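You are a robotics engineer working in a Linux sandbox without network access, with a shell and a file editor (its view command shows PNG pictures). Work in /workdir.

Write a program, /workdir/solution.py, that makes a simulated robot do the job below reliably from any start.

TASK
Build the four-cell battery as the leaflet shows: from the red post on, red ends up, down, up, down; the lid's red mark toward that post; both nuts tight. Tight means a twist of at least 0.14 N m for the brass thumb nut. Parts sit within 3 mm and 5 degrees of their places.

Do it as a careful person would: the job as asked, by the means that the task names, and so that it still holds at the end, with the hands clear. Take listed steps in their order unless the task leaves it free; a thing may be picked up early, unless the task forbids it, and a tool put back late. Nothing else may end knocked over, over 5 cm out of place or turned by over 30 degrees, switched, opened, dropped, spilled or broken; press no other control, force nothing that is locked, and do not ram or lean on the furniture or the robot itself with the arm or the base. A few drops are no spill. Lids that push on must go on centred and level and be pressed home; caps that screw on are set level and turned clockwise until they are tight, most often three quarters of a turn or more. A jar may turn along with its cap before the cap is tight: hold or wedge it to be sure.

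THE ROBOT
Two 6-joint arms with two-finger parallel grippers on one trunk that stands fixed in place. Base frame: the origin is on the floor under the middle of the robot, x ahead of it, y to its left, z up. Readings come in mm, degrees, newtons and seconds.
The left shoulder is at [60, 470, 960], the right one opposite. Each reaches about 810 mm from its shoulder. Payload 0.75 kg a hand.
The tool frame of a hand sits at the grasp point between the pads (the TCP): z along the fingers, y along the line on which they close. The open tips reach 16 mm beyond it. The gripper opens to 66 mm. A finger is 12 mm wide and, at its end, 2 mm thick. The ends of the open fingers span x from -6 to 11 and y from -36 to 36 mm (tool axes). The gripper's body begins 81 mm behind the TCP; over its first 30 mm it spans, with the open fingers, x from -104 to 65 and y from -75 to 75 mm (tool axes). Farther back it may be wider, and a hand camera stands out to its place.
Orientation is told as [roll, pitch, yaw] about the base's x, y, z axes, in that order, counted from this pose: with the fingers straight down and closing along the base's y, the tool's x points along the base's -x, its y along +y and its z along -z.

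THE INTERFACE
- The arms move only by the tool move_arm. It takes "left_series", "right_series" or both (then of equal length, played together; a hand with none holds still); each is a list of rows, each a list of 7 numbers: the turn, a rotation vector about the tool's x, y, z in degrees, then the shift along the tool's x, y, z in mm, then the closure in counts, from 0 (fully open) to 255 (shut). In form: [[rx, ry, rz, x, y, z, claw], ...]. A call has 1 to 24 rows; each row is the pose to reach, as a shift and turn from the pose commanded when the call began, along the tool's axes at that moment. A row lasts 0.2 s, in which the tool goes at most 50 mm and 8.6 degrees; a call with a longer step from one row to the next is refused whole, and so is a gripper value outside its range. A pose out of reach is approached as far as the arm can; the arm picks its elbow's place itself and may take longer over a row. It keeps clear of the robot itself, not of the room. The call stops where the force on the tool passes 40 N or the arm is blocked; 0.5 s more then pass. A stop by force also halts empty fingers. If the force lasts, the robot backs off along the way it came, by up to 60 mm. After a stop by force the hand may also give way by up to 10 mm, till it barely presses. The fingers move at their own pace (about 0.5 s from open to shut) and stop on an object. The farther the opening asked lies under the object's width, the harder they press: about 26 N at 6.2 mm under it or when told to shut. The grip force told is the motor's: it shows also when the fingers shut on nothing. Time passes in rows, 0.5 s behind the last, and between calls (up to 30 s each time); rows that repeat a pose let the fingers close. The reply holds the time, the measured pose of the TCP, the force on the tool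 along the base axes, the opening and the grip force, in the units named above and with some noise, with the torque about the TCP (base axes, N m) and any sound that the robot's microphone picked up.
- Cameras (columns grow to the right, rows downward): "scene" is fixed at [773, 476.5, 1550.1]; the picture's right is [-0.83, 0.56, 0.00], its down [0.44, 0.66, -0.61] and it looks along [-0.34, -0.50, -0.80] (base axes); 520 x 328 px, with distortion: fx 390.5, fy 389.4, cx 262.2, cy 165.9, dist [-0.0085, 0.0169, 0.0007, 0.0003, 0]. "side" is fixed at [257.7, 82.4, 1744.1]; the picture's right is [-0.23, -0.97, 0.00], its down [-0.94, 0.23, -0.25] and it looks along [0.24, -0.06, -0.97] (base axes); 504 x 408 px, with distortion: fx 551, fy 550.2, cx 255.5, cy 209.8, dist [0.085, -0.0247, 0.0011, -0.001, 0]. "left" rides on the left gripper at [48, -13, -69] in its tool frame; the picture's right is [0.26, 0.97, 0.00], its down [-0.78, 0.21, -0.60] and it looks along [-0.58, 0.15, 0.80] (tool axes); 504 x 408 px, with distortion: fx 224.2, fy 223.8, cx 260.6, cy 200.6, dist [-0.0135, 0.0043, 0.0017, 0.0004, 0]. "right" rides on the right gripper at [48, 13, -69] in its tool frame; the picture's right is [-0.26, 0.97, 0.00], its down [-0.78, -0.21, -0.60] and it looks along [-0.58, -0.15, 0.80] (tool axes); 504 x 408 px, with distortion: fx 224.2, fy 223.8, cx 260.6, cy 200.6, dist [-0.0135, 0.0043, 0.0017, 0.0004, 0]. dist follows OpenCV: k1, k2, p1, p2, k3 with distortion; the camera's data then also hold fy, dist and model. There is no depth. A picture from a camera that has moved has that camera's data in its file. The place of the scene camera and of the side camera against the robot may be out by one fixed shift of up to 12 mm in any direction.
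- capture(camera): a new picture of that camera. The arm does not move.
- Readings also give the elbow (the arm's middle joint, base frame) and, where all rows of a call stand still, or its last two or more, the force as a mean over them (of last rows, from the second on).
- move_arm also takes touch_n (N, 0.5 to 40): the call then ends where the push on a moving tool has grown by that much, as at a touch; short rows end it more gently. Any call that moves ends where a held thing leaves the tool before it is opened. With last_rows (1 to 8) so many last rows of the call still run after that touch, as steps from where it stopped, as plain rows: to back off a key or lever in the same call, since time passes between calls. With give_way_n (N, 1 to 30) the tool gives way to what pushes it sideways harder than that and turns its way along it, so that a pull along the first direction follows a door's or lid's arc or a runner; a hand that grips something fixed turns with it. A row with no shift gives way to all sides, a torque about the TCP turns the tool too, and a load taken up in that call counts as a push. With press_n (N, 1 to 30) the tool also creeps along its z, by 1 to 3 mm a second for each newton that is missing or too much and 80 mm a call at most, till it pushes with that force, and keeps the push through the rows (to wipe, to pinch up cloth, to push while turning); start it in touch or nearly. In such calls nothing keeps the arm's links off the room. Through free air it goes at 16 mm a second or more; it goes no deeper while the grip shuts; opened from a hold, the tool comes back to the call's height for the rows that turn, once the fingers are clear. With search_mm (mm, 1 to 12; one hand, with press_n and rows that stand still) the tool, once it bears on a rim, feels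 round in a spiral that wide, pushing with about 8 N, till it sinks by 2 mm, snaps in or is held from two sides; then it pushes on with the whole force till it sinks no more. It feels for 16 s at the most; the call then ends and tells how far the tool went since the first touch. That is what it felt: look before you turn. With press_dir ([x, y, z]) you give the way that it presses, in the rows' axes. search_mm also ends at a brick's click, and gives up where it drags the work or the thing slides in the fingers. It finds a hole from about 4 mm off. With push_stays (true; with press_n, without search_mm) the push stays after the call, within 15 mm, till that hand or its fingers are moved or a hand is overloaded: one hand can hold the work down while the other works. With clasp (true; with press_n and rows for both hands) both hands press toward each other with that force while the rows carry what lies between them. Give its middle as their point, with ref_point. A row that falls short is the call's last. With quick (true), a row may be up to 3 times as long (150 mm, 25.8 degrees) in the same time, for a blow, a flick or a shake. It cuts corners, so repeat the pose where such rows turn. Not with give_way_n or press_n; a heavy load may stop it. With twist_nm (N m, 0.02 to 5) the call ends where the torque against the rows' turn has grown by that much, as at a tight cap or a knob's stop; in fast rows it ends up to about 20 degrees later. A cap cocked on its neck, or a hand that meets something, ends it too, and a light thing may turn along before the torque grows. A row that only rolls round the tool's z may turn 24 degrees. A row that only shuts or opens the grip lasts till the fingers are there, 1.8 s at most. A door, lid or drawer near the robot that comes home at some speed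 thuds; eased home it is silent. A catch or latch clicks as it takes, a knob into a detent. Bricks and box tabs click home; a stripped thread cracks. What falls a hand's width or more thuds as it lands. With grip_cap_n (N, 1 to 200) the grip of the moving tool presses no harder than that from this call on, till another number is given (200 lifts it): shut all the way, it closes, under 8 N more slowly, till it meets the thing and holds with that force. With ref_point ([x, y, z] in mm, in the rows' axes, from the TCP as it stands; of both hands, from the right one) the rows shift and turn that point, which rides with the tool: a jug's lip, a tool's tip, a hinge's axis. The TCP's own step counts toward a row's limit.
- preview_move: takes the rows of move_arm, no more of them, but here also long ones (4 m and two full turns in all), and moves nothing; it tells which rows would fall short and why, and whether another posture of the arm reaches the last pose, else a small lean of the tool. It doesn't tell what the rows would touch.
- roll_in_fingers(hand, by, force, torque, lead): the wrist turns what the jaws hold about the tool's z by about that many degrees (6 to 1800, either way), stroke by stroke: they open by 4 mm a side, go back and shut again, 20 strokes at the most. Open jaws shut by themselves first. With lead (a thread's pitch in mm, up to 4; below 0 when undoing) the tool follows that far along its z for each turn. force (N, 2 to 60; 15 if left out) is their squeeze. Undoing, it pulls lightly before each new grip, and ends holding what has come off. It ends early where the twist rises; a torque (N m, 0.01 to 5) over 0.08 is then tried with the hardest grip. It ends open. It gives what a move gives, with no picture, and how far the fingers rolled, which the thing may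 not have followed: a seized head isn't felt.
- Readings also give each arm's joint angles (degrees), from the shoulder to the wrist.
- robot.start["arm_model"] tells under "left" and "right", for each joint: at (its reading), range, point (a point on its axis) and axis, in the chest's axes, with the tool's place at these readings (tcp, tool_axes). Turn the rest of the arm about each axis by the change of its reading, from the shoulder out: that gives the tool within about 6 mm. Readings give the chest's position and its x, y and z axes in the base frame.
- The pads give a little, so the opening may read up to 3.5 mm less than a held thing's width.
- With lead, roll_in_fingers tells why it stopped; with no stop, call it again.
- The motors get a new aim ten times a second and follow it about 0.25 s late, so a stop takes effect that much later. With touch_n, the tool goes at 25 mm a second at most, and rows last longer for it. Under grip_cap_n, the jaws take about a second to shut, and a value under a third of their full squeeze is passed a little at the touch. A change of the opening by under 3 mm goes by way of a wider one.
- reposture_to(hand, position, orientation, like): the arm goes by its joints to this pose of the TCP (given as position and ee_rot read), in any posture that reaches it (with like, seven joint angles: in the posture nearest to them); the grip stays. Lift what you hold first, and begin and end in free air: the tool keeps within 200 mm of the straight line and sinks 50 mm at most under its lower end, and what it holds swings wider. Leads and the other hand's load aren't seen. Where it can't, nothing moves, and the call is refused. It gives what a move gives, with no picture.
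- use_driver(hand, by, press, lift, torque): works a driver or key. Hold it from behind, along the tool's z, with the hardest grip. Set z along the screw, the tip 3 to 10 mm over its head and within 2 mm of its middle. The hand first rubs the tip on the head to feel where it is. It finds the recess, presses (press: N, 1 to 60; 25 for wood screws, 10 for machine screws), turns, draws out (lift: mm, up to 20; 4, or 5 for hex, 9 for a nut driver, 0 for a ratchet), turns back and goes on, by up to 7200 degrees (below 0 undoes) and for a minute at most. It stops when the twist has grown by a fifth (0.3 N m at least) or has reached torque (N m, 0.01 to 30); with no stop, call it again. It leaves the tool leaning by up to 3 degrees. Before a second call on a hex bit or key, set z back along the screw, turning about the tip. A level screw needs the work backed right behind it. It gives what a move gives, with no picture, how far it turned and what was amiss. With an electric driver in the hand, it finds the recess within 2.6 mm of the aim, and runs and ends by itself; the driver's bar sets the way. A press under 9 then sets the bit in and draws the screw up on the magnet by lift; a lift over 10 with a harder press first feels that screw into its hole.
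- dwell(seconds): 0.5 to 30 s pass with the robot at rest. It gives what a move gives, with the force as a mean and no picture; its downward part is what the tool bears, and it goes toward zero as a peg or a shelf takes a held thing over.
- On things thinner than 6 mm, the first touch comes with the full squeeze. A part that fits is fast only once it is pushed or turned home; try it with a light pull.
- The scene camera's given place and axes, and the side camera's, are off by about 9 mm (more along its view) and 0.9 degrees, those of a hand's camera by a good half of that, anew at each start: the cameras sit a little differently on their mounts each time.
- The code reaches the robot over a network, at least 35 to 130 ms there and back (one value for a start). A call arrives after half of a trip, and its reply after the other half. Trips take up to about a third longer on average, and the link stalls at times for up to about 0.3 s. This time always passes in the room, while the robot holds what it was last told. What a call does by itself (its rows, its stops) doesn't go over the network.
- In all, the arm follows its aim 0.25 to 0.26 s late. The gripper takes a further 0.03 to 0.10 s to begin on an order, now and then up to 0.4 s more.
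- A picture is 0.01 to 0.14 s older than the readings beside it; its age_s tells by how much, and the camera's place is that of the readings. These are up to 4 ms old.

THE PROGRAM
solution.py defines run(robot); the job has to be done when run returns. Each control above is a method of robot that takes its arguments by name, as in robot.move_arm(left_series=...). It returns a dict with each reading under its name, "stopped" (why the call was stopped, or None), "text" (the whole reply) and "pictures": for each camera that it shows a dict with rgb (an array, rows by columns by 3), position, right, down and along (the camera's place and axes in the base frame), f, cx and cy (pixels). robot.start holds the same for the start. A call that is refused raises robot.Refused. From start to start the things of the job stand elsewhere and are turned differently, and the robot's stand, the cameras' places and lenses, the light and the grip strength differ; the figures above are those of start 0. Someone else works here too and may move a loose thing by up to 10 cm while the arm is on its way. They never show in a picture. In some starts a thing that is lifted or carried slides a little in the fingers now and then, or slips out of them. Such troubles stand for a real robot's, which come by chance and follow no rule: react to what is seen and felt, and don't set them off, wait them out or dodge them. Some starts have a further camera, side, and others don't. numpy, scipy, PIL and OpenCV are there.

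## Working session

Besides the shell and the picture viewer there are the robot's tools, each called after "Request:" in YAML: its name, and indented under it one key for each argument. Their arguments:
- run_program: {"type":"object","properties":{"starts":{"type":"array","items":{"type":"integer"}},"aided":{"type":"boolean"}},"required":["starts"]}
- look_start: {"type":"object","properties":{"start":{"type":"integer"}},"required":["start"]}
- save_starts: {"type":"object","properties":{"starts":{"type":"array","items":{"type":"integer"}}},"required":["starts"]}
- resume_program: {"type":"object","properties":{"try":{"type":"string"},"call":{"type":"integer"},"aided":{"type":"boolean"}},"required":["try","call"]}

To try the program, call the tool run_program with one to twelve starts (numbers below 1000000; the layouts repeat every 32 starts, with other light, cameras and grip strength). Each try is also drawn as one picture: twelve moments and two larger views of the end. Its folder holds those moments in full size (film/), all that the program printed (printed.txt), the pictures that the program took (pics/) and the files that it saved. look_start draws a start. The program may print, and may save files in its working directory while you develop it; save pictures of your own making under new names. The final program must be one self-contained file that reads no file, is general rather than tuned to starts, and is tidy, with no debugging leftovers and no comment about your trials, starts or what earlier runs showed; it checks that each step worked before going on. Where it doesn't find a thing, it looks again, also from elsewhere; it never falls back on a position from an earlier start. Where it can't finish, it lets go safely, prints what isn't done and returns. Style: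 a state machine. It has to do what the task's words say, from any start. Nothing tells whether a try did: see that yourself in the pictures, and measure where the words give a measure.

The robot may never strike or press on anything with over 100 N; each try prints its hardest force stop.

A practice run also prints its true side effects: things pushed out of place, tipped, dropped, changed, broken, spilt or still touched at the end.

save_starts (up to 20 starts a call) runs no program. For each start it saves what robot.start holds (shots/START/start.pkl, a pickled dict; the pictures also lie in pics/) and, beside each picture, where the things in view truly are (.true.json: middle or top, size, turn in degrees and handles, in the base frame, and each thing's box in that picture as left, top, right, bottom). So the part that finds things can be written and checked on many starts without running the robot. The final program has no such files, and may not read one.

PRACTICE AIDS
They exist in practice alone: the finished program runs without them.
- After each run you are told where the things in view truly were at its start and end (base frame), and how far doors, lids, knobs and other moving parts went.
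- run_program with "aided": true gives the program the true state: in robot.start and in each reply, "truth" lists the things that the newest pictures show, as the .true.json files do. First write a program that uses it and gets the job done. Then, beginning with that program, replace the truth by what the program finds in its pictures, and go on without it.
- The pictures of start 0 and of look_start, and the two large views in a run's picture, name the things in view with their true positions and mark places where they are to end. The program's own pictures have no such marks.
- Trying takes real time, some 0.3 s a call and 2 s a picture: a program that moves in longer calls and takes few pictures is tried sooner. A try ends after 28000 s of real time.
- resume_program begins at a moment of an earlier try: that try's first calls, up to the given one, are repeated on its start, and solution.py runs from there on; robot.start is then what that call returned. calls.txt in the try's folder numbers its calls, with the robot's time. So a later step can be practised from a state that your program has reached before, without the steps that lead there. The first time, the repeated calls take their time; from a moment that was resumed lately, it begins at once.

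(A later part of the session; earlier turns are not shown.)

```bash
cd /workdir; wc -l src/*.py; cat src/j_job.py
```

```text
    93 src/a_geom.py
   160 src/b_solids.py
   233 src/c_view.py
   110 src/d_parts.py
   279 src/e_arm.py
   275 src/f_plan.py
   137 src/f_spot.py
   268 src/g_work.py
   230 src/i_hands.py
   296 src/j_job.py
  2081 total
# ----------------------------------------------------------------------------
# The job: each state does a step, checks it, and names the state that follows.
# ----------------------------------------------------------------------------
ZONES = [((-125, 60), (80, 300)), ((-125, 60), (-300, -80)), ((-125, -20), (-110, 110)), ((0, 150), (-350, -200)),
         ((30, 60), (-130, 130)), ((-125, -10), (-350, -170)), ((-125, -10), (150, 320))]
ASIDES = (0, 50, -50, 25, -25, 90, -90)


def patch(x, y, z=5.0):
    return np.array([(a, b, z) for a in np.linspace(*x, 4) for b in np.linspace(*y, 5)])


class Job:
    MOST_TROUBLES, MOST_REGRASPS, MOST_CLEARINGS, MOST_SCREWINGS = 12, 6, 4, 9

    def __init__(self, robot):
        self.work = Workplace(robot)
        self.calibrated, self.tight, self.faults = set(), set(), []
        self.part = self.course = self.screwing = None
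        self.troubles = self.surveys = self.passings = self.jams = self.regrasps = self.clearings = self.screwings = 0

    def run(self):
        state = self.find_bench
        while state:
            try:
                state = state()
            except (Trouble, self.work.robot.Refused, np.linalg.LinAlgError) as trouble:
                print(f"{state.__name__}: {trouble}")
                self.troubles += 1
                following = self.recover if self.troubles <= self.MOST_TROUBLES else self.give_up
                state = {self.give_up: self.clear, self.clear: self.report}.get(state, following)

    @property
    def seat(self):
        """The first seat that is still empty."""
        return next((seat for seat in SEATS if seat not in self.work.seated), None)

    @property
    def aside(self):
        """After each trouble, things are looked at from another side."""
        return ASIDES[self.troubles % len(ASIDES)]

    def seat_for(self, kind):
        return next(seat for seat in SEATS if seat.kind is kind and seat not in self.work.seated)

    def pack_before(self, seat):
        """The parts that are still to go in before this seat's turn comes."""
        return [early.kind.body.at(self.work.holder.T @ early.T)
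                for early in SEATS[SEATS.index(self.seat):SEATS.index(seat)]]

    def shut_in(self):
        """A loose part that no hand would get at once the pack has grown beside it, if there is one."""
        work, holder = self.work, Cluster([HOLDER])
        wanted = {seat.kind for seat in SEATS if seat not in work.seated} - {self.seat.kind}
        for part in work.loose() if self.clearings < self.MOST_CLEARINGS else []:
            if part.kind in wanted and part.kind.cluster.clearance(part.T, holder, 50) < 50:
                later = work.bodies(part, *work.arms) + self.pack_before(self.seat_for(part.kind))
                site = Site(part.kind, part.T, later, TAKE_GAP, 25, 1.0)
                if not any(cost < 3.5 for arm in work.arms for cost, _, _ in ranked(arm, [site], 1)):
                    self.clearings += 1
                    return part
        return None

    def all_found(self):
        wanted = [seat.kind for seat in SEATS]
        return all(sum(part.kind is kind for part in self.work.parts) >= wanted.count(kind) for kind in wanted)

    def miss(self, part, seat):
        return difference(part.like(self.work.holder.T @ seat.T), part.T)

    def sitting(self, part, seat):
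        """Whether the part is in its seat; for a nut, whether it is on its post."""
        miss = self.miss(part, seat)
        if part.kind is NUT:
            return norm(miss[:2]) < 3.5 and -3 < miss[2] < 8.5 and norm(miss[3:]) < 15
        return norm(miss[:3]) < 2.5 and norm(miss[3:]) < 4

    def find_bench(self):
        """Find the bench roughly: in the fixed cameras, again with the hands out of their way, then from the hands."""
        work = self.work
        fixed = [camera for camera in ("scene", "side") if camera in work.robot.start["pictures"]]
        found = not self.troubles % 2 and any(work.place_bench(camera) for camera in fixed)
        for arm in work.arms:
            work.park(arm)
        found = found or any(work.place_bench(camera) for camera in reversed(fixed))
        for arm in work.arms:
            if not found and work.watch(arm, patch((-90, 90), (-150, 150)), 340, 60, self.aside, margin=110.0):
                found = work.place_bench(arm.side)
                work.park(arm)
        if not found:
            raise Trouble("the cell holder is not to be seen")
        return self.calibrate

    def calibrate(self):
        """Each hand looks at the holder and at its own finger tips."""
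        work, holder = self.work, patch((-22, 22), (-78, 78))
        for arm in [arm for arm in work.arms if arm not in self.calibrated]:
            arm.open_to(FULL_OPENING)
            work.watch(arm, holder, 240, 60, self.aside, margin=60.0)
            views = [work.look(arm, afresh=True)]
            if views[0].share < 0.35:
                raise Trouble(f"the {arm.side} hand does not see the holder")
            for opening, aside in ((30, -35), (FULL_OPENING, 35)):
                arm.open_to(opening)
                work.watch(arm, holder, 165, 48, aside + self.aside)
                views.append(work.look(arm))
            if not work.learn_mount(arm, views):
                raise Trouble(f"the {arm.side} hand does not see its finger tips")
            work.note(work.look(arm))
            work.park(arm)
            self.calibrated.add(arm)
        return self.survey

    def survey(self):
        """Look over the bench, zone by zone, until every part is accounted for."""
        work, aside = self.work, ASIDES[self.surveys % len(ASIDES)]
        self.surveys += 1
        for count, points in enumerate(patch(*zone) for zone in ZONES):
            if count >= 2 and self.all_found():
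                break
            arm = work.nearest(points.mean(0))[0] if abs(points[:, 1].mean()) > 50 else work.arms[self.surveys % 2]
            work.park(work.other(arm))
            arm.open_to(FULL_OPENING)
            if work.watch(arm, points, 195, 55, aside):
                work.note(work.look(arm))
        if not work.loose(self.seat.kind):
            raise Trouble(f"no loose {self.seat.kind.name} is to be seen")
        return self.inspect

    def inspect(self):
        """Look closely at the part that is next, or at one that must be got out of the way of the pack first."""
        work, views = self.work, []
        part = self.shut_in() or min(work.loose(self.seat.kind), key=lambda part: norm(part.place - self.seat.T[:3, 3]))
        seat = self.seat_for(part.kind)
        points, small = apply(part.T, part.kind.body.points[::7]), part.kind is NUT
        for arm, aside in itertools.product(work.nearest(part.place), (-40, 40) if small else (0,)):
            if len(views) < 1 + small:
                work.park(work.other(arm))
                arm.open_to(FULL_OPENING)
                if work.watch(arm, points, 120 if small else 160, 45 if small else 55, aside + self.aside):
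                    views.append(work.look(arm))
                    work.note(views[-1])
        self.part = part = work.successor(part)
        if not (views and work.examine(part, views, seat)):
            work.parts.remove(part)
            raise Trouble(f"the {part.kind.name} is not where it was seen")
        return self.book if self.sitting(part, seat) else self.take

    def take(self):
        """Plan the part's course and take it up; in a tight spot the finger tips may graze the ground."""
        work, part, seat = self.work, self.part, self.seat_for(self.part.kind)
        obstacles = work.bodies(part, *work.arms)
        later = obstacles + self.pack_before(seat)
        leave = Site(part.kind, work.holder.T @ seat.T, later, LEAVE_GAP, seat.catches[0] + 12, 1.0, work.attempts)
        self.course, self.passings, self.jams = Course(work.arms, leave, later), 0, 0
        plan = self.course.start if seat is self.seat else self.course.start_to_rest
        for least in (0.3, -1.0, -2.5):
            start = plan(Site(part.kind, part.T, obstacles, TAKE_GAP, 25, least, work.attempts))
            if start:
                work.park(work.other(start[0]))
                pick(work, start[0], part, start[1])
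                return self.carry
        raise Trouble(f"no hand can take the {part.kind.name} as it lies")

    def carry(self):
        """Pass the part from hand to hand until it is held so that it can go in."""
        if self.part.kind is not self.seat.kind or self.jams >= 2 or not holding(self.part.arm, self.part.kind):
            return self.regrasp
        cost, passing = self.course.onward(self.part.arm, self.part.grip, 2)
        if cost == np.inf or (passing and self.passings >= 5):
            return self.regrasp
        if passing:
            self.passings += 1
            hand_over(self.work, self.part, *passing)
            return self.carry
        return self.set_in

    def regrasp(self):
        lay_down(self.work, self.part, self.course)
        self.regrasps += 1
        return self.inspect if self.regrasps < self.MOST_REGRASPS else self.give_up

    def set_in(self):
        work, seat, part = self.work, self.seat, self.part
        self.jams += 1
        eyes = insert(work, part, seat, self.course.leave)
        let_go(part.arm, part, LEAVE_GAP)
        part.T = part.like(work.holder.T @ raised(seat.T, seat.rest))
        if not (work.measure(part, eyes) and self.sitting(part, seat)):
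            raise Trouble(f"the {seat.name} is not seen in its seat")
        return self.book

    def book(self):
        """The part is seen in its seat."""
        seat, part = self.seat, self.part
        part.T = part.like(self.work.holder.T @ raised(seat.T, np.clip(self.miss(part, seat)[2], 0, seat.rest)))
        self.work.seated[seat] = part
        self.work.attempts.clear()
        self.troubles = self.regrasps = 0
        return self.proceed

    def proceed(self):
        self.screwing = next((seat for seat in reversed(self.work.seated)
                              if seat.kind is NUT and seat not in self.tight), None)
        if self.screwing:
            return self.screw_down if self.screwings < self.MOST_SCREWINGS else self.give_up
        if self.seat:
            return self.inspect if self.all_found() else self.survey
        return self.review

    def screw_down(self):
        """Run a nut down its post and tighten it. If it has moved, the other nut is to be tried again."""
        work, seat = self.work, self.screwing
        self.screwings += 1
        nut = work.seated[seat]
        stroke = Stroke(work.arms, nut.place.copy(), work.bodies(nut, *work.arms))
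        work.park(work.other(stroke.arm))
        for _ in range(5):
            nut.T = pose(nut.place, about(2, stroke.high))
            approach(work, stroke.arm, nut, stroke.grip, stroke.GAP)
            stroke.place = nut.place.copy()
            turned, bearing = stroke.run_down(1200)
            tight = bearing and stroke.tighten()
            nut.T = pose(stroke.place)
            let_go(stroke.arm, nut, stroke.GAP)
            if turned > 360:
                self.tight.clear()
            if not (work.measure(nut, [stroke.arm]) and self.sitting(nut, seat)):
                break
            if tight and self.miss(nut, seat)[2] < 2.0:
                self.tight.add(seat)
                return self.proceed
        raise Trouble(f"the {seat.name} is not seen to be tight")

    def review(self):
        """Look the whole pack over from both sides."""
        work, doubtful = self.work, set(SEATS)
        for arm, aside in itertools.product(work.arms, (25, -20)):
            if doubtful:
                work.park(work.other(arm))
                arm.open_to(FULL_OPENING)
                work.watch(arm, patch((-17, -17), (-70, 70), 50.0), 170, 25,
                           aside * np.sign(SHOULDERS[arm.side][1]))
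                view = work.look(arm)
                work.refit_holder(view)
                for seat in list(doubtful):
                    part = copy.copy(work.seated[seat])
                    merit, part.T = appraise(part.kind, part.T, [view], work.bodies(work.seated[seat], *work.arms),
                                             spread(2, 2, 2, 2, 2, 2))
                    if merit is not None and merit > 0.7 * LEAST_MERIT[part.kind] and self.sitting(part, seat):
                        doubtful.remove(seat)
        self.faults = [f"the {seat.name} is not seen to sit right" for seat in SEATS if seat in doubtful]
        return self.clear

    def recover(self):
        """Get the hands free, see what they hold, and go on from there."""
        work = self.work
        for part in [part for part in work.parts if part.arm and part.arm.opening < 2]:
            part.pass_to(None)
            if not overlap(part.body, FRAME):
                work.parts.remove(part)
        if self.screwing:
            del work.seated[self.screwing]
            self.screwing = None
        for arm in sorted(work.arms, key=lambda arm: len(work.load(arm))):
            work.withdraw(arm)
            if not work.load(arm):
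                work.park(arm)
        if len(self.calibrated) < 2:
            return self.calibrate if self.calibrated else self.find_bench
        if self.part in work.parts and self.part.arm:
            work.refind(self.part)
            return self.carry
        return self.proceed

    def give_up(self):
        if self.part and self.part.arm and self.part.arm.opening > 2:
            self.work.withdraw(self.part.arm)
            lay_down(self.work, self.part, self.course)
        return self.clear

    def clear(self):
        for arm in self.work.arms:
            self.work.withdraw(arm)
            self.work.park(arm)
        return self.report

    def report(self):
        faults = ([f"the {seat.name} is not in place" for seat in SEATS if seat not in self.work.seated]
                  + [f"the {seat.name} is not tight" for seat in SEATS if seat.kind is NUT and seat not in self.tight]
                  + self.faults)
        print("Not done: " + "; ".join(faults) + "." if faults else "The battery is built and both nuts are tight.")


def run(robot):
    Job(robot).run()
```

```bash
cd /workdir; cat src/g_work.py src/f_spot.py
```

```text
# ----------------------------------------------------------------------------
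# The workplace: what is known of it, and the moves and looks that all steps use.
# ----------------------------------------------------------------------------
class Part:
    """A loose part: it lies at a pose, or an arm holds it with a grip."""

    def __init__(self, kind, T, merit=0.0):
        self.kind, self.lying, self.merit, self.arm, self.grip = kind, T, merit, None, None

    @property
    def T(self):
        return self.arm.T @ inv(self.grip) if self.arm else self.lying

    @T.setter
    def T(self, T):
        self.lying = T
        if self.arm:
            self.grip = inv(T) @ self.arm.T

    @property
    def place(self):
        return self.T[:3, 3]

    @property
    def body(self):
        return self.kind.body.at(self.T)

    def pass_to(self, arm):
        T, self.arm = self.T, arm
        self.T = T

    def like(self, goal):
        """Of the poses that are as good as the goal, the nearest."""
        T = self.T
        if self.kind.round:
            return pose(goal[:3, 3], swing(T[:3, 2], goal[:3, 2]) @ T[:3, :3])
        return min(goal @ self.kind.turns, key=lambda like: norm(difference(like, T)))


class Workplace:
    def __init__(self, robot):
        self.robot, self.calibration, self.readings = robot, Calibration(), dict(robot.start)
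        self.arms = [Arm(robot, side, self.calibration, self.readings) for side in SIDES]
        self.holder, self.parts, self.seated, self.attempts = HOLDER.at(np.eye(4)), [], {}, []

    def other(self, arm):
        return self.arms[arm is self.arms[0]]

    def shoulder(self, arm):
        return apply(inv(self.calibration.bench()), SHOULDERS[arm.side])

    def nearest(self, place):
        return sorted(self.arms, key=lambda arm: norm(self.shoulder(arm) - place))

    def bodies(self, *without):
        """The scenery, the parts and the hands."""
        return ([body for body in SCENERY + [self.holder] if body not in without]
                + [part.body for part in self.parts if part not in without]
                + [arm.hand().at(arm.T) for arm in self.arms if arm not in without])

    def load(self, arm):
        return [part for part in self.parts if part.arm is arm]

    def router(self, arm):
        held = self.load(arm)
        load = [arm.hand()] + [part.kind.body.at(inv(part.grip)) for part in held]
        return Router(arm, load, self.bodies(arm, *held))

    def travel(self, arm, T, short=False):
        """Go to a pose by a free way, or stop short of it where the way gets tight."""
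        way = self.router(arm).way(arm.q, np.clip(arm.joints(T), JOINT_LOW, JOINT_HIGH))
        if not way:
            raise Trouble(f"the {arm.side} arm has no free way")
        way = way[:-1] if short else way
        arm.follow(paced(arm, way, 40.0 if self.load(arm) else 55.0) or way[-1:])
        if np.abs(way[-1] - arm.q).max() > 4:
            arm.take_up(arm.q)
            raise Trouble(f"the {arm.side} arm did not get where it should")

    def park(self, arm):
        outward = np.sign(SHOULDERS[arm.side][1])
        rest = inverse(arm.side, pose((330, 300 * outward, 1010), about(2, -30 * outward) @ DOWN))
        if np.abs(rest - arm.q).max() > 5:
            self.travel(arm, arm.tool(rest))

    def withdraw(self, arm):
        """Get the hand out of a tight place, straight back if it is empty and straight up if not."""
        if arm.shut and not self.load(arm):
            arm.open_to(arm.opening + 10)
        for _ in range(5):
            if not self.router(arm).free(arm.q):
                arm.follow(arm.line(raised(arm.T, 20) if self.load(arm) else raised(backed(arm.T, 20), 6), 4.0))

    def picture(self, camera):
        return View(self.robot.capture(camera=camera)["pictures"][camera])

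    def seek_bench(self, view):
        """The pose at which the picture has the bench, if it shows it anywhere."""
        hands, best = [arm.hand().at(arm.T) for arm in self.arms], (0.45, None)
        for T in BENCH_PATTERN.sightings(view, ((-240, 240), (-340, 340)), hands, 3):
            T = raised(T, -10)
            fit = view.fit([HOLDER.at(T), BOARD.at(T)], [TABLE.at(T), LEAFLET.at(T)] + hands, T[:3, 3],
                           spread(5, 5, 5, 1.8, 1.8, 2.5))
            if fit.share > best[0] and fit.count > 40:
                best = (fit.share, fit.move @ T)
        return best[1]

    def place_bench(self, camera):
        """Place the bench roughly by this camera as it is told; tells whether its picture shows the bench."""
        view, bench = self.picture(camera), self.calibration.bench()
        view.T = inv(bench) @ view.told
        T = self.seek_bench(view)
        if T is not None:
            self.calibration.state[Calibration.BENCH] = [*(bench @ T)[:3, 3], heading((bench @ T)[:3, 0])]
        return T is not None

    def look(self, arm, afresh=False):
        """A picture from this hand, with its camera placed by the holder and the board."""
        view, marks = self.picture(arm.side), [self.holder, BOARD, CHOCKS]
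        camera = functools.partial(self.calibration.camera, arm.side, arm.q)
        self.calibration.forget_play(arm.side)
        view.T = camera()
        found = self.seek_bench(view) if afresh else None
        fit = self.calibration.observe(view, camera, marks, self.bodies(*marks), arm.T[:3, 3],
                                       guess=None if found is None else inv(found) @ view.T)
        view.share, view.hands = fit.share, [arm.hand().at(arm.T) for arm in self.arms]
        return view

    def learn_mount(self, arm, views):
        """Place the camera on its hand by the finger tips, where the pictures agree on it; tells whether they do."""
        backdrop = [Body([box("table", (-900, 900), (-900, 900), (100, 110))])]
        shots = [(copy.copy(view), [view.hands[self.arms.index(arm)].at(np.eye(4))]) for view in views]
        mount, options = functools.partial(self.calibration.mount, arm.side), []

        def tried(view, fingers, T, doubt):
            view.T, place = T, Calibration.MOUNT[arm.side]
            fit = view.fit(fingers, backdrop, PINCH, doubt * self.calibration.prior[place, place])
            return fit.share, inv(fit.move) @ T

        for shot in shots:
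            T = tried(*shot, mount(), 1.0)[1]
            options.append((np.mean([tried(*other, T, 0.01)[0] ** 0.5 for other in shots]) ** 2, T))
        share, T = max(options, key=lambda option: option[0])
        for view, fingers in shots if share > 0.35 else []:
            self.calibration.observe(view, mount, fingers, backdrop, PINCH, least=0.25, guess=T)
        return share > 0.35

    def loose(self, kind=None):
        return [part for part in self.parts
                if kind in (None, part.kind) and not part.arm and part not in self.seated.values()]

    def note(self, view):
        """Bring the loose parts up to date: drop those that the picture refutes, and add those that it shows."""
        finds = self.loose()
        self.parts = [part for part in self.parts if part not in finds]
        fixed = self.bodies(*self.arms)
        for part in list(finds):
            others = fixed + [other.body for other in finds if other is not part]
            merit = appraise(part.kind, part.T, [view], others, spread(4, 4, 3, 4, 4, 4))[0]
            if merit is not None and merit < LEAST_MERIT[part.kind] - 0.45 and norm(part.place - view.eye) < 330:
                finds.remove(part)
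        hiders = [body for body in fixed if body not in (TABLE, BOARD, CHOCKS)] + view.hands
        for kind in {seat.kind for seat in SEATS if seat not in self.seated}:
            for T in PATTERNS[kind].sightings(view, PARTS_AREA, hiders, 8 if kind.round else 5):
                T = settled(kind, T[:3, :3], T[:3, 3], view.eye)
                merit, T = appraise(kind, T, [view], fixed, lying_doubt(T[:3, 3], view.eye, 6))
                if merit is not None and merit > LEAST_MERIT[kind]:
                    finds.append(Part(kind, levelled(kind, T, view.eye), merit + 40 / norm(T[:3, 3] - view.eye)))
        for part in sorted(finds, key=lambda part: (part.kind is NUT, -part.merit)):
            if not any(overlap(part.body, body) for body in [FRAME] + [other.body for other in self.loose()]):
                self.parts.append(part)

    def successor(self, part):
        """The loose part that has taken this one's place in the list, or else this one, put back."""
        for other in self.loose(part.kind):
            if overlap(part.body, other.body):
                return other
        self.parts.append(part)
        return part

    def examine(self, part, views, seat):
        """Settle how a loose part lies, on the ground or over its seat; tells whether the pictures show it."""
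        kind, others, best = part.kind, self.bodies(part, *self.arms), (LEAST_MERIT[part.kind] - 0.15, None)
        guesses = [(part.T, 5, 0.0)]
        if overlap(part.body, FRAME):
            guesses += [(part.like(self.holder.T @ raised(seat.T, h)), 3, 0.0) for h in (0, seat.rest, *seat.catches)]
        elif kind is NUT:
            guesses = nut_guesses(part.place, views[0].eye, others)
        for T, tilt, handicap in guesses:
            merit, T = appraise(kind, T, views, others, lying_doubt(T[:3, 3], views[0].eye, tilt))
            if merit is not None and merit - handicap > best[0]:
                best = (merit - handicap, levelled(kind, T, views[-1].eye))
        if best[1] is not None:
            part.T = best[1]
        return best[1] is not None

    def refind(self, part):
        """Find a part that may have slid or swung in the fingers."""
        arm, view, others = part.arm, self.look(part.arm), self.bodies(part)
        pinch, closing, best = apply(arm.T, PINCH), arm.T[:3, 1], (12, part.T)
        for slid, swung in itertools.product((0, 9, 18), (0, 12, -12, 25, -25, 45, -45)):
            T = turn(swung * closing, pinch) @ raised(part.T, -slid)
            fit = fitted(part.kind, T, view, others, spread(4, 4, 4, 5, 5, 5))[0]
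            if fit.share > 0.35 and fit.count * fit.share > best[0]:
                best = (fit.count * fit.share, fit.move @ T)
        part.T = best[1]

    def refit(self, part, view, covariance, least=0.35):
        """Correct the part's pose from a picture; gives the fit if the picture bears it out."""
        fit = fitted(part.kind, part.T, view, self.bodies(part), covariance)[0]
        if fit.share > least:
            part.T = fit.move @ part.T
            return fit
        return None

    def refit_holder(self, view):
        """Follow the holder, with what is seated on it, within its play; tells whether it may still stand there."""
        play = spread(0.5, 0.5, 0.01, 0.01, 0.01, 0.25)
        pack = [self.holder] + [part.body for part in self.seated.values()]
        fit = view.fit(pack, self.bodies(self.holder, *self.seated.values()), np.zeros(3), play, np.eye(4))
        if fit.share > 0.4:
            for thing in [self.holder, *self.seated.values()]:
                thing.T = fit.move @ thing.T
        return fit.share > 0.15 or fit.total < 150

    def measure(self, part, arms):
        """Find the part against the holder in pictures from these hands; tells whether they show both."""
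        covariance, seen = spread(2, 2, 2, 3, 3, 3), False
        for arm in arms:
            view = self.look(arm)
            if not self.refit_holder(view):
                return False
            fit = self.refit(part, view, covariance)
            if fit:
                covariance, seen = fit.covariance + view.covariance + spread(*[0.15] * 6), True
        return seen

    def check_grip(self, part):
        """See how a held part sits in the fingers now."""
        if not self.measure(part, [part.arm]):
            self.refind(part)

    def watch(self, arm, points, distance, elevation, aside=0.0, later=(), margin=24.0):
        """Bring the hand's camera to where it sees these points; tells whether there is such a place.

        The wish is to look from the shoulder's direction, turned aside by so many degrees.
        """
        azimuth = heading(self.shoulder(arm) - points.mean(0)) + aside
        bodies, hand = self.bodies(arm) + list(later), arm.hand()
        obstacles, cluster, lens = Cluster(bodies), Cluster([hand]), View(self.robot.start["pictures"][arm.side])
        router, options = self.router(arm), []
        for cost, tool in vantages(arm, points.mean(0), distance, elevation, azimuth):
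            if cost >= (options[-1][0] if len(options) == 5 else 20.0):
                break
            if cluster.clearance(tool, obstacles, margin) >= margin:
                lens.T = tool @ self.calibration.mount(arm.side)
                uv = lens.project(points)
                depth = lens.trace([hand.at(tool)] + bodies, uv)[0]
                seen = (lens.within(uv, 12) & (depth > norm(points - lens.eye, axis=1) - 8)).mean()
                if seen > 0.3:
                    options = sorted(options + [(cost + 12 * (1 - seen), tool)], key=lambda option: option[0])[:5]
        for _, tool in options:
            if router.way(arm.q, arm.joints(tool)):
                self.travel(arm, tool)
                return True
        return False


# ----------------------------------------------------------------------------
# Finding: a picture is redrawn as from above and searched for a thing's top
# view; each sighting is then fitted, and judged against the picture itself.
# ----------------------------------------------------------------------------
GRAIN = 2.0


def lattice(x, y, z):
    xs, ys = np.meshgrid(np.arange(x[0], x[1] + 0.1, GRAIN), np.arange(y[0], y[1] + 0.1, GRAIN), indexing="ij")
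    return np.dstack([xs, ys, np.full_like(xs, z)])


class Pattern:
    """The tints that a thing shows from high above on a plain ground, in each of its looks and attitudes."""

    def __init__(self, looks, attitudes, level):
        self.attitudes, self.level, self.templates = [], level, []
        eye = np.array([0.0, 0.0, 3000.0])
        for look, R in itertools.product(looks, attitudes):
            reach = GRAIN * np.ceil((np.abs(look.points @ R.T).max(0) + 7) / GRAIN)
            points = lattice((-reach[0], reach[0]), (-reach[1], reach[1]), 0.0)
            colour = trace([look.at(pose(R=R)), TABLE.at(pose(-50 * Z))], eye, unit(points - eye).reshape(-1, 3))[1]
            self.templates.append(cv2.GaussianBlur(tint(colour).reshape(points.shape), (0, 0), 0.8))
            self.attitudes.append(R)

    def sightings(self, view, area, hiders, count):
        """The poses in the area, the likeliest first, at which the picture seems to have the thing."""
        points = lattice(*area, self.level)
        uv = view.project(points)
        depth = trace(hiders, view.eye, unit(points - view.eye).reshape(-1, 3))[0].reshape(points.shape[:2])
        shown = view.within(uv) & (depth > norm(points - view.eye, axis=-1))
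        if not shown.any():
            return []
        tints, scores, found = sample(view.tints, uv), [], []
        tints[~shown] = np.median(tints[shown], axis=0)
        for template in self.templates:
            across, along = (size // 2 for size in template.shape[:2])
            padded = cv2.copyMakeBorder(tints, across, across, along, along, cv2.BORDER_REPLICATE)
            scores.append(cv2.matchTemplate(padded, template, cv2.TM_CCOEFF_NORMED))
        best, score = np.argmax(scores, axis=0), np.max(scores, axis=0) * shown
        for _ in range(count):
            peak = np.unravel_index(score.argmax(), score.shape)
            if score[peak] > 0.3:
                found.append(pose(points[peak], self.attitudes[best[peak]]))
            score[norm(points - points[peak], axis=-1) < 16] = 0
        return found


BENCH_PATTERN = Pattern([Body(FRAME.solids + HOLDER.solids)], about(2, np.arange(-20, 21, 5)), 10.0)
PATTERNS = {CELL: Pattern(CELL.looks, about(2, np.arange(0, 360, 10)) @ about(0, 90), 10.0),
            LID: Pattern(LID.looks, about(2, np.arange(0, 360, 5)), 12.0),
            SPACER: Pattern(SPACER.looks, about(2, np.arange(0, 180, 5)), 5.0),
            NUT: Pattern(NUT.looks, [np.eye(3), *about(2, np.arange(0, 360, 30)) @ about(0, 90)], 4.0)}
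LEAST_MERIT = {CELL: 1.27, LID: 1.15, SPACER: 1.15, NUT: 0.9}
PARTS_AREA = ((-150, 190), (-420, 340))


def settled(kind, R, place, eye):
    """The pose in this attitude, on the ray through a place, at which the part lies on the board or the table."""
    ray, lowest = (place - eye) / (place - eye)[2], (kind.body.points @ R[2]).min()
    on_board, on_table = (pose(place + ray * (ground - lowest - place[2]), R) for ground in (0.0, TABLE_TOP))
    return on_board if (BOARD.planes[0] @ (*on_board[:2, 3], -1, 1)).max() < 0 else on_table


def levelled(kind, T, eye):
    """The part's pose laid flat on the ground, if that is about how it lies."""
    axis, points = T[:3, 2], kind.body.points
    level = np.sign(axis[2]) * Z if abs(axis[2]) > 0.7 else axis * (1, 1, 0)
    flat = settled(kind, swing(axis, level) @ T[:3, :3], T[:3, 3], eye)
    return flat if np.abs(apply(flat, points) - apply(T, points))[:, 2].max() < 2.5 else T


def overlap(a, b):
    """Whether two bodies cover much the same ground."""
    outlines = [cv2.convexHull(apply(body.T, body.points)[:, :2].astype(np.float32)) for body in (a, b)]
    return cv2.intersectConvexConvex(*outlines)[0] > 0.15 * min(map(cv2.contourArea, outlines))


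def likeness(view, body, others):
    """How the picture correlates with what the body adds to the scene, or None if it shows too little of it."""
    uv, scale = view.project(apply(body.T, body.points)), view.focal[0] / norm(body.place - view.eye)
    within = view.within(uv).mean()
    if within < 0.6:
        return None
    step = max(1, round(scale))
    low, high = np.maximum(uv.min(0) - 4 * scale - 1, 0), np.minimum(uv.max(0) + 4 * scale + 1, view.size - 1)
    grid = np.dstack(np.meshgrid(*(np.arange(int(a), b, step) for a, b in zip(low, high))))
    (depth, colour, _), (behind, ground, owner) = (
        [a.reshape(*grid.shape[:2], -1) for a in view.trace(bodies, grid.reshape(-1, 2))]
        for bodies in ([body], view.hands + others))
    shown = depth < behind + 3
    if within * shown.sum() <= 0.6 * np.isfinite(depth).sum():
        return None
    width = 2 * round(3 * scale / step) + 1
    near = cv2.dilate(shown.astype(np.uint8), np.ones((width, width))) > 0
    near &= (shown | ~np.isin(owner, range(len(view.hands))))[..., 0]
    bare, drawn = (cv2.GaussianBlur(tint(a), (0, 0), 0.8 / step)[near] for a in (ground, np.where(shown, colour, ground)))
    bare, drawn, seen = ((a - a.mean(0)).ravel() for a in (bare, drawn, sample(view.tints, grid[near])))
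    drawn, seen = (a - bare * (a @ bare) / (bare @ bare + 0.002 * len(bare)) for a in (drawn, seen))
    return float(unit(drawn) @ unit(seen) * np.clip((drawn @ seen) / (drawn @ drawn + 1e-9) / 0.55, 0, 1))


def fitted(kind, T, view, others, covariance):
    """The best fit of a part to a picture in any of its looks, and that look."""
    fits = [(view.fit([look.at(T)], others, T[:3, 3], covariance), look) for look in kind.looks]
    return max(fits, key=lambda pair: pair[0].share)


def appraise(kind, T, views, others, covariance):
    """Fit a part's pose to pictures: how well those that show it bear it out (None if none does), and the pose."""
    merits = []
    for view in views:
        fit, look = fitted(kind, T, view, others + view.hands, covariance)
        if fit.share > 0.25:
            T, covariance = fit.move @ T, fit.covariance + spread(2.5, 2.5, 2, 0.5, 0.5, 0.5)
        like = likeness(view, look.at(T), others)
        merits += [] if like is None else [like + 0.7 * fit.share]
    return (np.mean(merits) if merits else None), T


def nut_guesses(place, eye, others):
    """Poses in which a nut may lie here, each with the doubt about its tilt and a handicap."""
    props = Cluster([body for body in others if body not in (TABLE, BOARD)] + [FRAME])
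    at_edge = abs((BOARD.planes[0, 2:] @ (*place, 1)).max()) < 18
    tilts = [(0, 1, 0.0), (180, 1, 0.0), (90, 9, 0.03)]
    if at_edge or NUT.cluster.clearance(pose(place), props, 5) < 5:
        tilts += [(22, 9, 0.05), (50, 9, 0.05), (155, 9, 0.12)]
    return [(settled(NUT, about(2, azimuth) @ about(1, tilt), place, eye), doubt, handicap)
            for tilt, doubt, handicap in tilts for azimuth in range(0, 360, 45 if tilt % 180 else 360)]


def lying_doubt(place, eye, tilt):
    """The covariance of a lying part's pose, as first seen from the eye."""
    ray = np.r_[(place - eye) / (place - eye)[2], 0, 0, 0]
    return spread(2.5, 2.5, 0.5, tilt, tilt, max(tilt, 4)) + 2.5 ** 2 * np.outer(ray, ray)
```

```bash
cd /workdir; cat src/i_hands.py src/d_parts.py
```

```text
# ----------------------------------------------------------------------------
# Handling: taking a part, passing it on, and setting it into its seat.
# ----------------------------------------------------------------------------
def holding(arm, kind):
    return -3.5 < arm.opening - kind.width < 1.5


def close_on(arm, part):
    """Shut the fingers and check that they have the part's width between them."""
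    arm.open_to(0, grip_cap_n=200)
    if not holding(arm, part.kind):
        raise Trouble(f"the fingers closed to {arm.opening} mm, not on the {part.kind.name}")
    part.pass_to(arm)


def approach(work, arm, part, grip, gap=TAKE_GAP):
    """Bring the open fingers round the part, looking at it on the way."""
    arm.open_to(part.kind.width + gap)
    work.travel(arm, backed(part.T @ grip))
    doubt = spread(2, 2, 2, 2, 2, 2) if part.arm else spread(3, 3, 1.3, 1.5, 1.5, 2)
    for distance in (22.0, 0.0):
        if not work.refit(part, work.look(arm), doubt):
            raise Trouble(f"the {part.kind.name} is not where it was seen")
        arm.glide(backed(part.T @ grip, distance), within=1.2)
        doubt = doubt / 4


def pick(work, arm, part, tool):
    work.attempts.append(tool)
    approach(work, arm, part, inv(part.T) @ tool)
    close_on(arm, part)
    arm.glide(raised(arm.T, 25), within=4)
    work.attempts.pop()
    work.check_grip(part)


def let_go(arm, part, gap):
    """Open the fingers and draw them off the part."""
    tool = arm.T
    if part.arm is arm:
        part.pass_to(None)
    arm.open_to(part.kind.width + gap)
    arm.glide(tool, within=1.5)
    arm.glide(backed(tool, 20), 4.0)
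    arm.glide(backed(tool), 8.0)


def hand_over(work, part, held_out, taken):
    giver, taker = part.arm, work.other(part.arm)
    work.park(taker)
    work.travel(giver, held_out)
    work.check_grip(part)
    approach(work, taker, part, taken)
    close_on(taker, part)
    let_go(giver, part, LEAVE_GAP)
    work.park(giver)
    work.check_grip(part)


def lay_down(work, part, course):
    """Lay the held part on a free spot from which its course is good."""
    arm, tool = part.arm, course.resting(part.arm, part.grip)[1]
    if tool is None:
        raise Trouble(f"there is no place to lay the {part.kind.name} down")
    spot = tool @ inv(part.grip)
    work.park(work.other(arm))
    work.travel(arm, raised(tool, 25))
    work.check_grip(part)
    arm.glide(raised(spot, 6) @ part.grip, 4.0, within=2.0)
    for _ in range(4):
        if part.place[2] > spot[2, 3] + 0.5:
            arm.follow(arm.line(raised(spot, -1.5) @ part.grip, 1.75), free=False, sinking=True)
    let_go(arm, part, TAKE_GAP)


def rub(part, middle, radius):
    """Bear lightly on what the part has caught on, and weave about this pose so that it drops in."""
    arm, beat = part.arm, np.arange(1, 17)
    swell = radius * np.minimum(1, np.minimum(beat, 16 - beat) / 2)
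    across, along, twist = (swell * np.sin(2 * np.pi * beat / period + radius * 5) for period in (5.6, 9.0, 7.0))
    twist *= 0 if part.kind.round else 0.5
    outward = arm.outward
    tools = [motion(np.r_[a * np.cross(Z, outward) + b * outward, c * Z], middle[:3, 3]) @ middle @ part.grip
             for a, b, c in zip(across, along, twist)]
    arm.follow(arm.joints(np.array(tools)), free=False, push=arm.give(part.place, -(0.5 + radius / 3) * Z))


def lower(part, goal, rest):
    """Lower the part to this height over the goal; tells whether it got there."""
    arm, radii, lowest = part.arm, [1.0, 1.5, 1.2, 2.0, 1.5, 2.5], rest + 0.8

    def height():
        return part.place[2] - goal[2, 3]

    for _ in range(20):
        before = height()
        wanted = max(lowest, before - 6.0)
        arm.follow(arm.line(raised(goal, wanted) @ part.grip, 1.75), free=False, sinking=True)
        if height() < rest + 2.5 or before - 1.5 < height() < 6:
            return True
        if wanted == lowest > rest - 3:
            lowest -= 2.0
        elif height() > before - 1.5:
            if not radii:
                break
            rub(part, raised(goal, height() - 2.0), radii.pop(0))
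    return False


def insert(work, part, seat, leave):
    """Set the held part into its seat; gives the arms whose cameras see it there."""
    arm, watcher = part.arm, work.other(part.arm)
    tool = leave.best(arm, part.grip)[1]
    if tool is None:
        raise Trouble(f"the {part.kind.name} cannot be set in as it is held")
    target, entry = tool @ inv(part.grip), seat.catches[0]
    work.attempts.append(tool)
    work.park(watcher)
    work.travel(arm, raised(tool, entry + 12), short=True)
    watcher.open_to(FULL_OPENING)
    corners = apply(raised(target, entry), part.kind.body.points[::9])
    sideways = heading(arm.outward) + 90 * np.sign(arm.outward[1]) - heading(work.shoulder(watcher))
    later = [arm.hand().at(raised(tool, height)) for height in (0, entry)] + [arm.hand().at(backed(tool))]
    eyes = [arm, watcher] if work.watch(watcher, corners, 140, 35, sideways, later) else [arm]
    for _ in range(3):
        for above in (8.0, 4.5):
            if not work.measure(part, eyes):
                raise Trouble(f"the {part.kind.name} and the holder are not seen as they should be")
            goal = work.holder.T @ target
            arm.glide(raised(goal, entry + above) @ part.grip, 4.0, within=2.0)
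        if lower(part, goal, seat.rest):
            return eyes
        arm.glide(raised(arm.T, max(3.0, entry + 4 - part.place[2] + goal[2, 3])), 2.0)
    raise Trouble(f"the {seat.name} does not go in")


NUT_PITCH, NUT_SQUEEZE, BEARING_TWIST, TEST_TWIST = 0.8, 27.0, 0.12, 0.17


class Stroke:
    """The longest turn that a hand can give a nut about its post, from one azimuth down to another."""

    LONGEST, STEP, GAP, LIFTS = 180, 5, 15.0, (4.0, 8.0, 12.0, 13.0)

    def __init__(self, arms, place, obstacles):
        obstacles, azimuths = Cluster(obstacles), np.arange(0, 360, self.STEP)
        best = -np.inf
        for arm, lean, side in itertools.product(arms, np.arange(0, 61, 2.5), (90, -90)):
            grip = pose(2.0 * Z, about(0, -lean) @ about(2, side) @ DOWN) @ pose(0.5 * Z - PINCH)
            tools = pose(place, about(2, azimuths)) @ grip
            q = arm.joints(tools)
            strains = strain(q)
            good = (strains < 1.3) & (q[:, 2] > 50) & (np.abs(q - np.roll(q, 1, 0)).max(1) < 25)
            if good.sum() * self.STEP <= best:
                continue
            hand = hand_cluster(arm.side, NUT.width + self.GAP)
            good[good] = [hand.clearance(T, obstacles, 3) >= 2 for T in tools[good]]
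            for low in np.flatnonzero(good):
                count = np.argmin(np.r_[np.roll(good, -low)[:self.LONGEST // self.STEP + 1], False])
                length = self.STEP * (count - 1)
                merit = length * (1 - 0.3 * np.roll(strains, -low)[:count].mean()) - 0.1 * lean
                if merit > max(best, 15):
                    best, self.arm, self.grip, self.low, self.high = merit, arm, grip, azimuths[low], azimuths[low] + length
        if best < 0:
            raise Trouble("no hand can turn the nut")
        self.place = place

    def tool(self, azimuth):
        return pose(self.place, about(2, azimuth)) @ self.grip

    def azimuth(self):
        middle = (self.low + self.high) / 2
        return middle + wrap(heading(self.arm.T[:3, 1]) - heading(self.tool(middle)[:3, 1]))

    def path(self, goal, step):
        start = self.azimuth()
        return self.tool(np.linspace(start, goal, int(abs(goal - start) / step) + 2)[1:])

    def regrip(self):
        """Open, go back to the beginning of the stroke with the finger tips well above the lid, and shut again."""
        arm, start = self.arm, self.azimuth()
        arm.open_to(NUT.width + self.GAP)
        if abs(self.high - start) > 3:
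            up = [raised(self.tool(start), lift) for lift in self.LIFTS]
            down = [raised(self.tool(self.high), self.LIFTS[-1] - lift) for lift in self.LIFTS]
            arm.follow(arm.joints(np.array([*up, *raised(self.path(self.high, 7.0), self.LIFTS[-1]), *down])))
        if norm(difference(arm.T, self.tool(self.high))[:3]) > 1.6:
            arm.glide(self.tool(self.high), within=1.5)
        arm.open_to(0, grip_cap_n=NUT_SQUEEZE)
        if not holding(arm, NUT):
            raise Trouble(f"the fingers closed to {arm.opening} mm, not on the nut")

    def turn(self, degrees, step, **options):
        """Turn clockwise, within the stroke; gives how far, and whether the twist has stopped the hand."""
        arm, start = self.arm, self.azimuth()
        level = (arm.T @ inv(self.grip))[2, 3] - self.place[2]
        try:
            arm.follow(arm.joints(raised(self.path(max(self.low, start - degrees), step), level)), free=False,
                       push=arm.give(self.place, -1.2 * Z), **options)
        except Trouble:
            if "torque" not in (arm.readings["stopped"] or ""):
                raise
        return start - self.azimuth(), bool(arm.readings["stopped"])

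    def run_down(self, most):
        """Spin the nut down by about so much at the most; gives how far, and whether it has come to bear."""
        total, stopped = 0.0, False
        while total < most and not stopped:
            self.regrip()
            turned, stopped = self.turn(self.LONGEST, 7.0, twist_nm=BEARING_TWIST)
            if turned < 10 and not stopped:
                raise Trouble("the hand does not turn")
            total += turned
            self.place[2] = max(self.place[2] - NUT_PITCH * turned / 360, NUT_SEAT)
        return total, stopped

    def tighten(self):
        """Twist the nut by turns until the pads slip and to test it; tells whether it has stood two tests running."""
        passed = 0
        for _ in range(8):
            self.regrip()
            self.turn(35, 3.5)
            self.regrip()
            turned, stopped = self.turn(40, 3.5, twist_nm=TEST_TWIST)
            passed = passed + 1 if stopped and turned < 24 else 0
            if passed == 2:
                return True
        return False


# ----------------------------------------------------------------------------
# The things of the job. The bench frame lies on the board under the middle of
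# the holder, with y toward the red post.
# ----------------------------------------------------------------------------
POCKETS = (36.75, 12.25, -12.25, -36.75)
POSTS = (61.0, -61.0)
TABLE_TOP, HOLDER_TOP, PIN_TOP = -9.0, 16.8, 95.5
CELL_SEAT, SPACER_SEAT, LID_SEAT, NUT_SEAT = 40.0, 64.0, 68.2, 92.2
CELL_HOLES = [(0, y, 11.0, -50) for y in POCKETS]
POST_HOLES = [(0, y, 2.65, -50) for y in POSTS]

TABLE = Body([box("table", (-130, 500), (-700, 700), (-45, TABLE_TOP), edges=False)])
FRAME = Body(mirrored(lambda s: box("blue", (s * 16.6, s * 22.4), (-78.4, 78.4), (0, 7.3)),
                      lambda s: box("blue", (-16.6, 16.6), (s * 72.6, s * 78.4), (0, 7.3))))
BOARD = Body([box("cream", (-85, 65), (-290, 290), (TABLE_TOP, 0))] + FRAME.solids)
HOLDER = Body(
    [box("black", (-16, 16), (-72, 72), (0, HOLDER_TOP), bores=[(0, y, 11.0, 5) for y in POCKETS]),
     rod("red", 5.7, (HOLDER_TOP, 59), y=POSTS[0]), rod("black", 5.7, (HOLDER_TOP, 59), y=POSTS[1])]
    + mirrored(lambda s: rod("steel", 2.3, (59, 88.8), y=s * POSTS[0]),
               lambda s: rod("steel", 1.55, (88.8, PIN_TOP), y=s * POSTS[0])))
CHOCKS = Body([box("blue", (x + a * 8.65, x + a * 12.15), (y + b * 21.2, y + b * 26.8), (0, 3.5))
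               for x, y, a, b in itertools.product((-45, 15), (135, 240), (1, -1), (1, -1))])
LEAFLET = Body([Solid("paper", quad(72, 270, -186, 335, TABLE_TOP), quad(218, 230, -186, 335, 258), edges=False)])
TRANSMITTER = Body([box("black", (-70, 200), (325, 560), (TABLE_TOP, 80), edges=False)])
SCENERY = [TABLE, BOARD, CHOCKS, LEAFLET, TRANSMITTER]

PINCH = np.array([3.6, 0.0, 11.0])
MOUNTS = dict(left=pose([48, -13, -69], rot([-31.16, -23.98, 72.44])),
              right=pose([48, 13, -69], rot([-25.66, -33.37, 100.8])))


@functools.lru_cache(maxsize=None)
def hand_body(side, opening, hollow=5.3):
    """The gripper with its camera and wrist, in the tool frame. The fingers look hollowed toward their roots."""
    def section(sign, x0, x1, y0, y1, z):
        return quad(x0, x1, sign * (opening / 2 + y0), sign * (opening / 2 + y1), z)

    tip, knuckle = (-1.3, 8.5, 0.1, 1.7, 16), (-20.5, 19.2, hollow, 25.7, -38)
    heel, root = (-26, 36, hollow, 32, -58), (-26, 30, hollow, 32, -81)
    camera = MOUNTS[side][1, 3]
    motor = [(-108, -25, -85), (-30, -25, -72), (-30, 25, -72), (-108, 25, -85)]
    return Body(mirrored(lambda s: Solid("finger", section(s, *knuckle), section(s, *tip)),
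                         lambda s: Solid("finger", section(s, *heel), section(s, *knuckle), edges=False),
                         lambda s: Solid("finger", section(s, *root), section(s, *heel), edges=False))
                + [Solid("finger", quad(-108, -30, -25, 25, -150), motor, edges=False)]
                + [box("finger", *spans, edges=False) for spans in (
                    ((-30, 35), (-75, 75), (-111, -77)), ((38, 65), (camera - 13, camera + 13), (-92, -62)),
                    ((-36, 36), (-45, 45), (-235, -111)))])


@functools.lru_cache(maxsize=None)
def hand_cluster(side, opening):
    return Cluster([hand_body(side, opening, 0.1)])


class Kind:
    """A sort of part: its body, the ways to hold it, the turns that leave it the same and the tilts it lies at."""

    def __init__(self, name, solids, width, grips, turns, tilts):
        self.name, self.body, self.width, self.turns = name, Body(solids), width, pose(R=turns)
        self.round, self.tilts, self.looks = len(turns) > 4, tilts, [self.body]
        self.cluster = Cluster([self.body])
        self.grips, self.flaws = [], []
        for (point, lean, depth, flaw), side in itertools.product(grips, (90, -90)):
            tool = about(0, -lean) @ about(2, side) @ DOWN
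            self.grips.append(pose(point, tool) @ pose(-PINCH + depth * Z))
            self.flaws.append(flaw)
        self.grips, self.flaws = np.array(self.grips), np.array(self.flaws)


ALL_ROUND = about(2, np.arange(0, 360, 7.5))
BAR_LEANS, BAR_PLACES = range(-60, 61, 5), range(-50, 51, 10)
CELL = Kind("cell", [rod("teal", 10.2, (-35, 18)), rod("red", 10.2, (18, 35))], 21.0,
            [((0, 0, z), lean, depth, 0.6 - 0.15 * depth + 0.3 * (abs(z) > 24))
             for z in (-26, -20, -10, 0, 10, 20, 26) for lean in range(20, 161, 5) for depth in (0, 4)],
            ALL_ROUND, [90, 0, 180])
CELL.flaws += [1.5 * (abs(unit(apply(grip, (48, 0, -69)))[2]) > 0.93) for grip in CELL.grips]
SPACER = Kind("spacer", [box("white", (-16, 16), (-72, 72), (-4, 4), bores=CELL_HOLES + POST_HOLES)], 32.0,
              [((0, y, z), lean, 0, abs(y) / 25 + 0.15 * z)
               for y in BAR_PLACES for lean in BAR_LEANS for z in (2, 3, 4)],
              about(2, [0, 180]), [0])
LID = Kind("lid", [box("grey", (-16, 16), (-72, 72), (6, 15), bores=POST_HOLES),
                   box("red", (-15.5, 15.5), (21.7, 47.2), (15, 15.2)),
                   box("black", (-7.7, 7.7), (-13, 13), (15, 19.7)),
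                   box("orange", (-3.8, 3.8), (-8, 8), (19.7, 29.4))]
           + mirrored(lambda s: box("grey", (-16, 16), (s * 52.5, s * 72), (0, 6))), 32.0,
           [((0, y, z), lean, 0, abs(y) / 25 + 0.2 * (z - 8))
            for y in BAR_PLACES for lean in BAR_LEANS for z in (8, 10.5)],
           about(2, [0]), [0])
NUT = Kind("nut", [rod("brass", 10.8, (-5, 5), bores=[(0, 0, 2.5, -50)]), rod("brass", 5.0, (-9, -5))], 22.0,
           [((0, 0, z), lean, 0, 0.1 * abs(z)) for z in (-2.5, 0, 2.5) for lean in range(0, 181, 5)],
           ALL_ROUND, [0, 90, 180])
NUT.looks.append(Body(NUT.body.solids + [rod("gleam", 10.4, (-5.05, 5.05), bores=[(0, 0, 2.5, -50)], edges=False)]))


class Seat:
    """Where a part belongs on the holder, and the heights above that at which it can catch on its way down."""

    def __init__(self, name, kind, T, catches, rest=0.0):
        self.name, self.kind, self.T, self.catches, self.rest = name, kind, T, catches, rest


SEATS = ([Seat(f"cell {k + 1}", CELL, pose((0, y, CELL_SEAT), about(0, 180 * (k % 2))), (11.8,))
          for k, y in enumerate(POCKETS)]
         + [Seat("spacer", SPACER, pose((0, 0, SPACER_SEAT)), (35.5, 28.8, 15.0)),
            Seat("lid", LID, pose((0, 0, LID_SEAT)), (27.3, 20.6))]
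         + [Seat(f"nut on the {colour} post", NUT, pose((0, y, NUT_SEAT)), (12.3,), 4.7)
            for colour, y in zip(("red", "black"), POSTS)])
```

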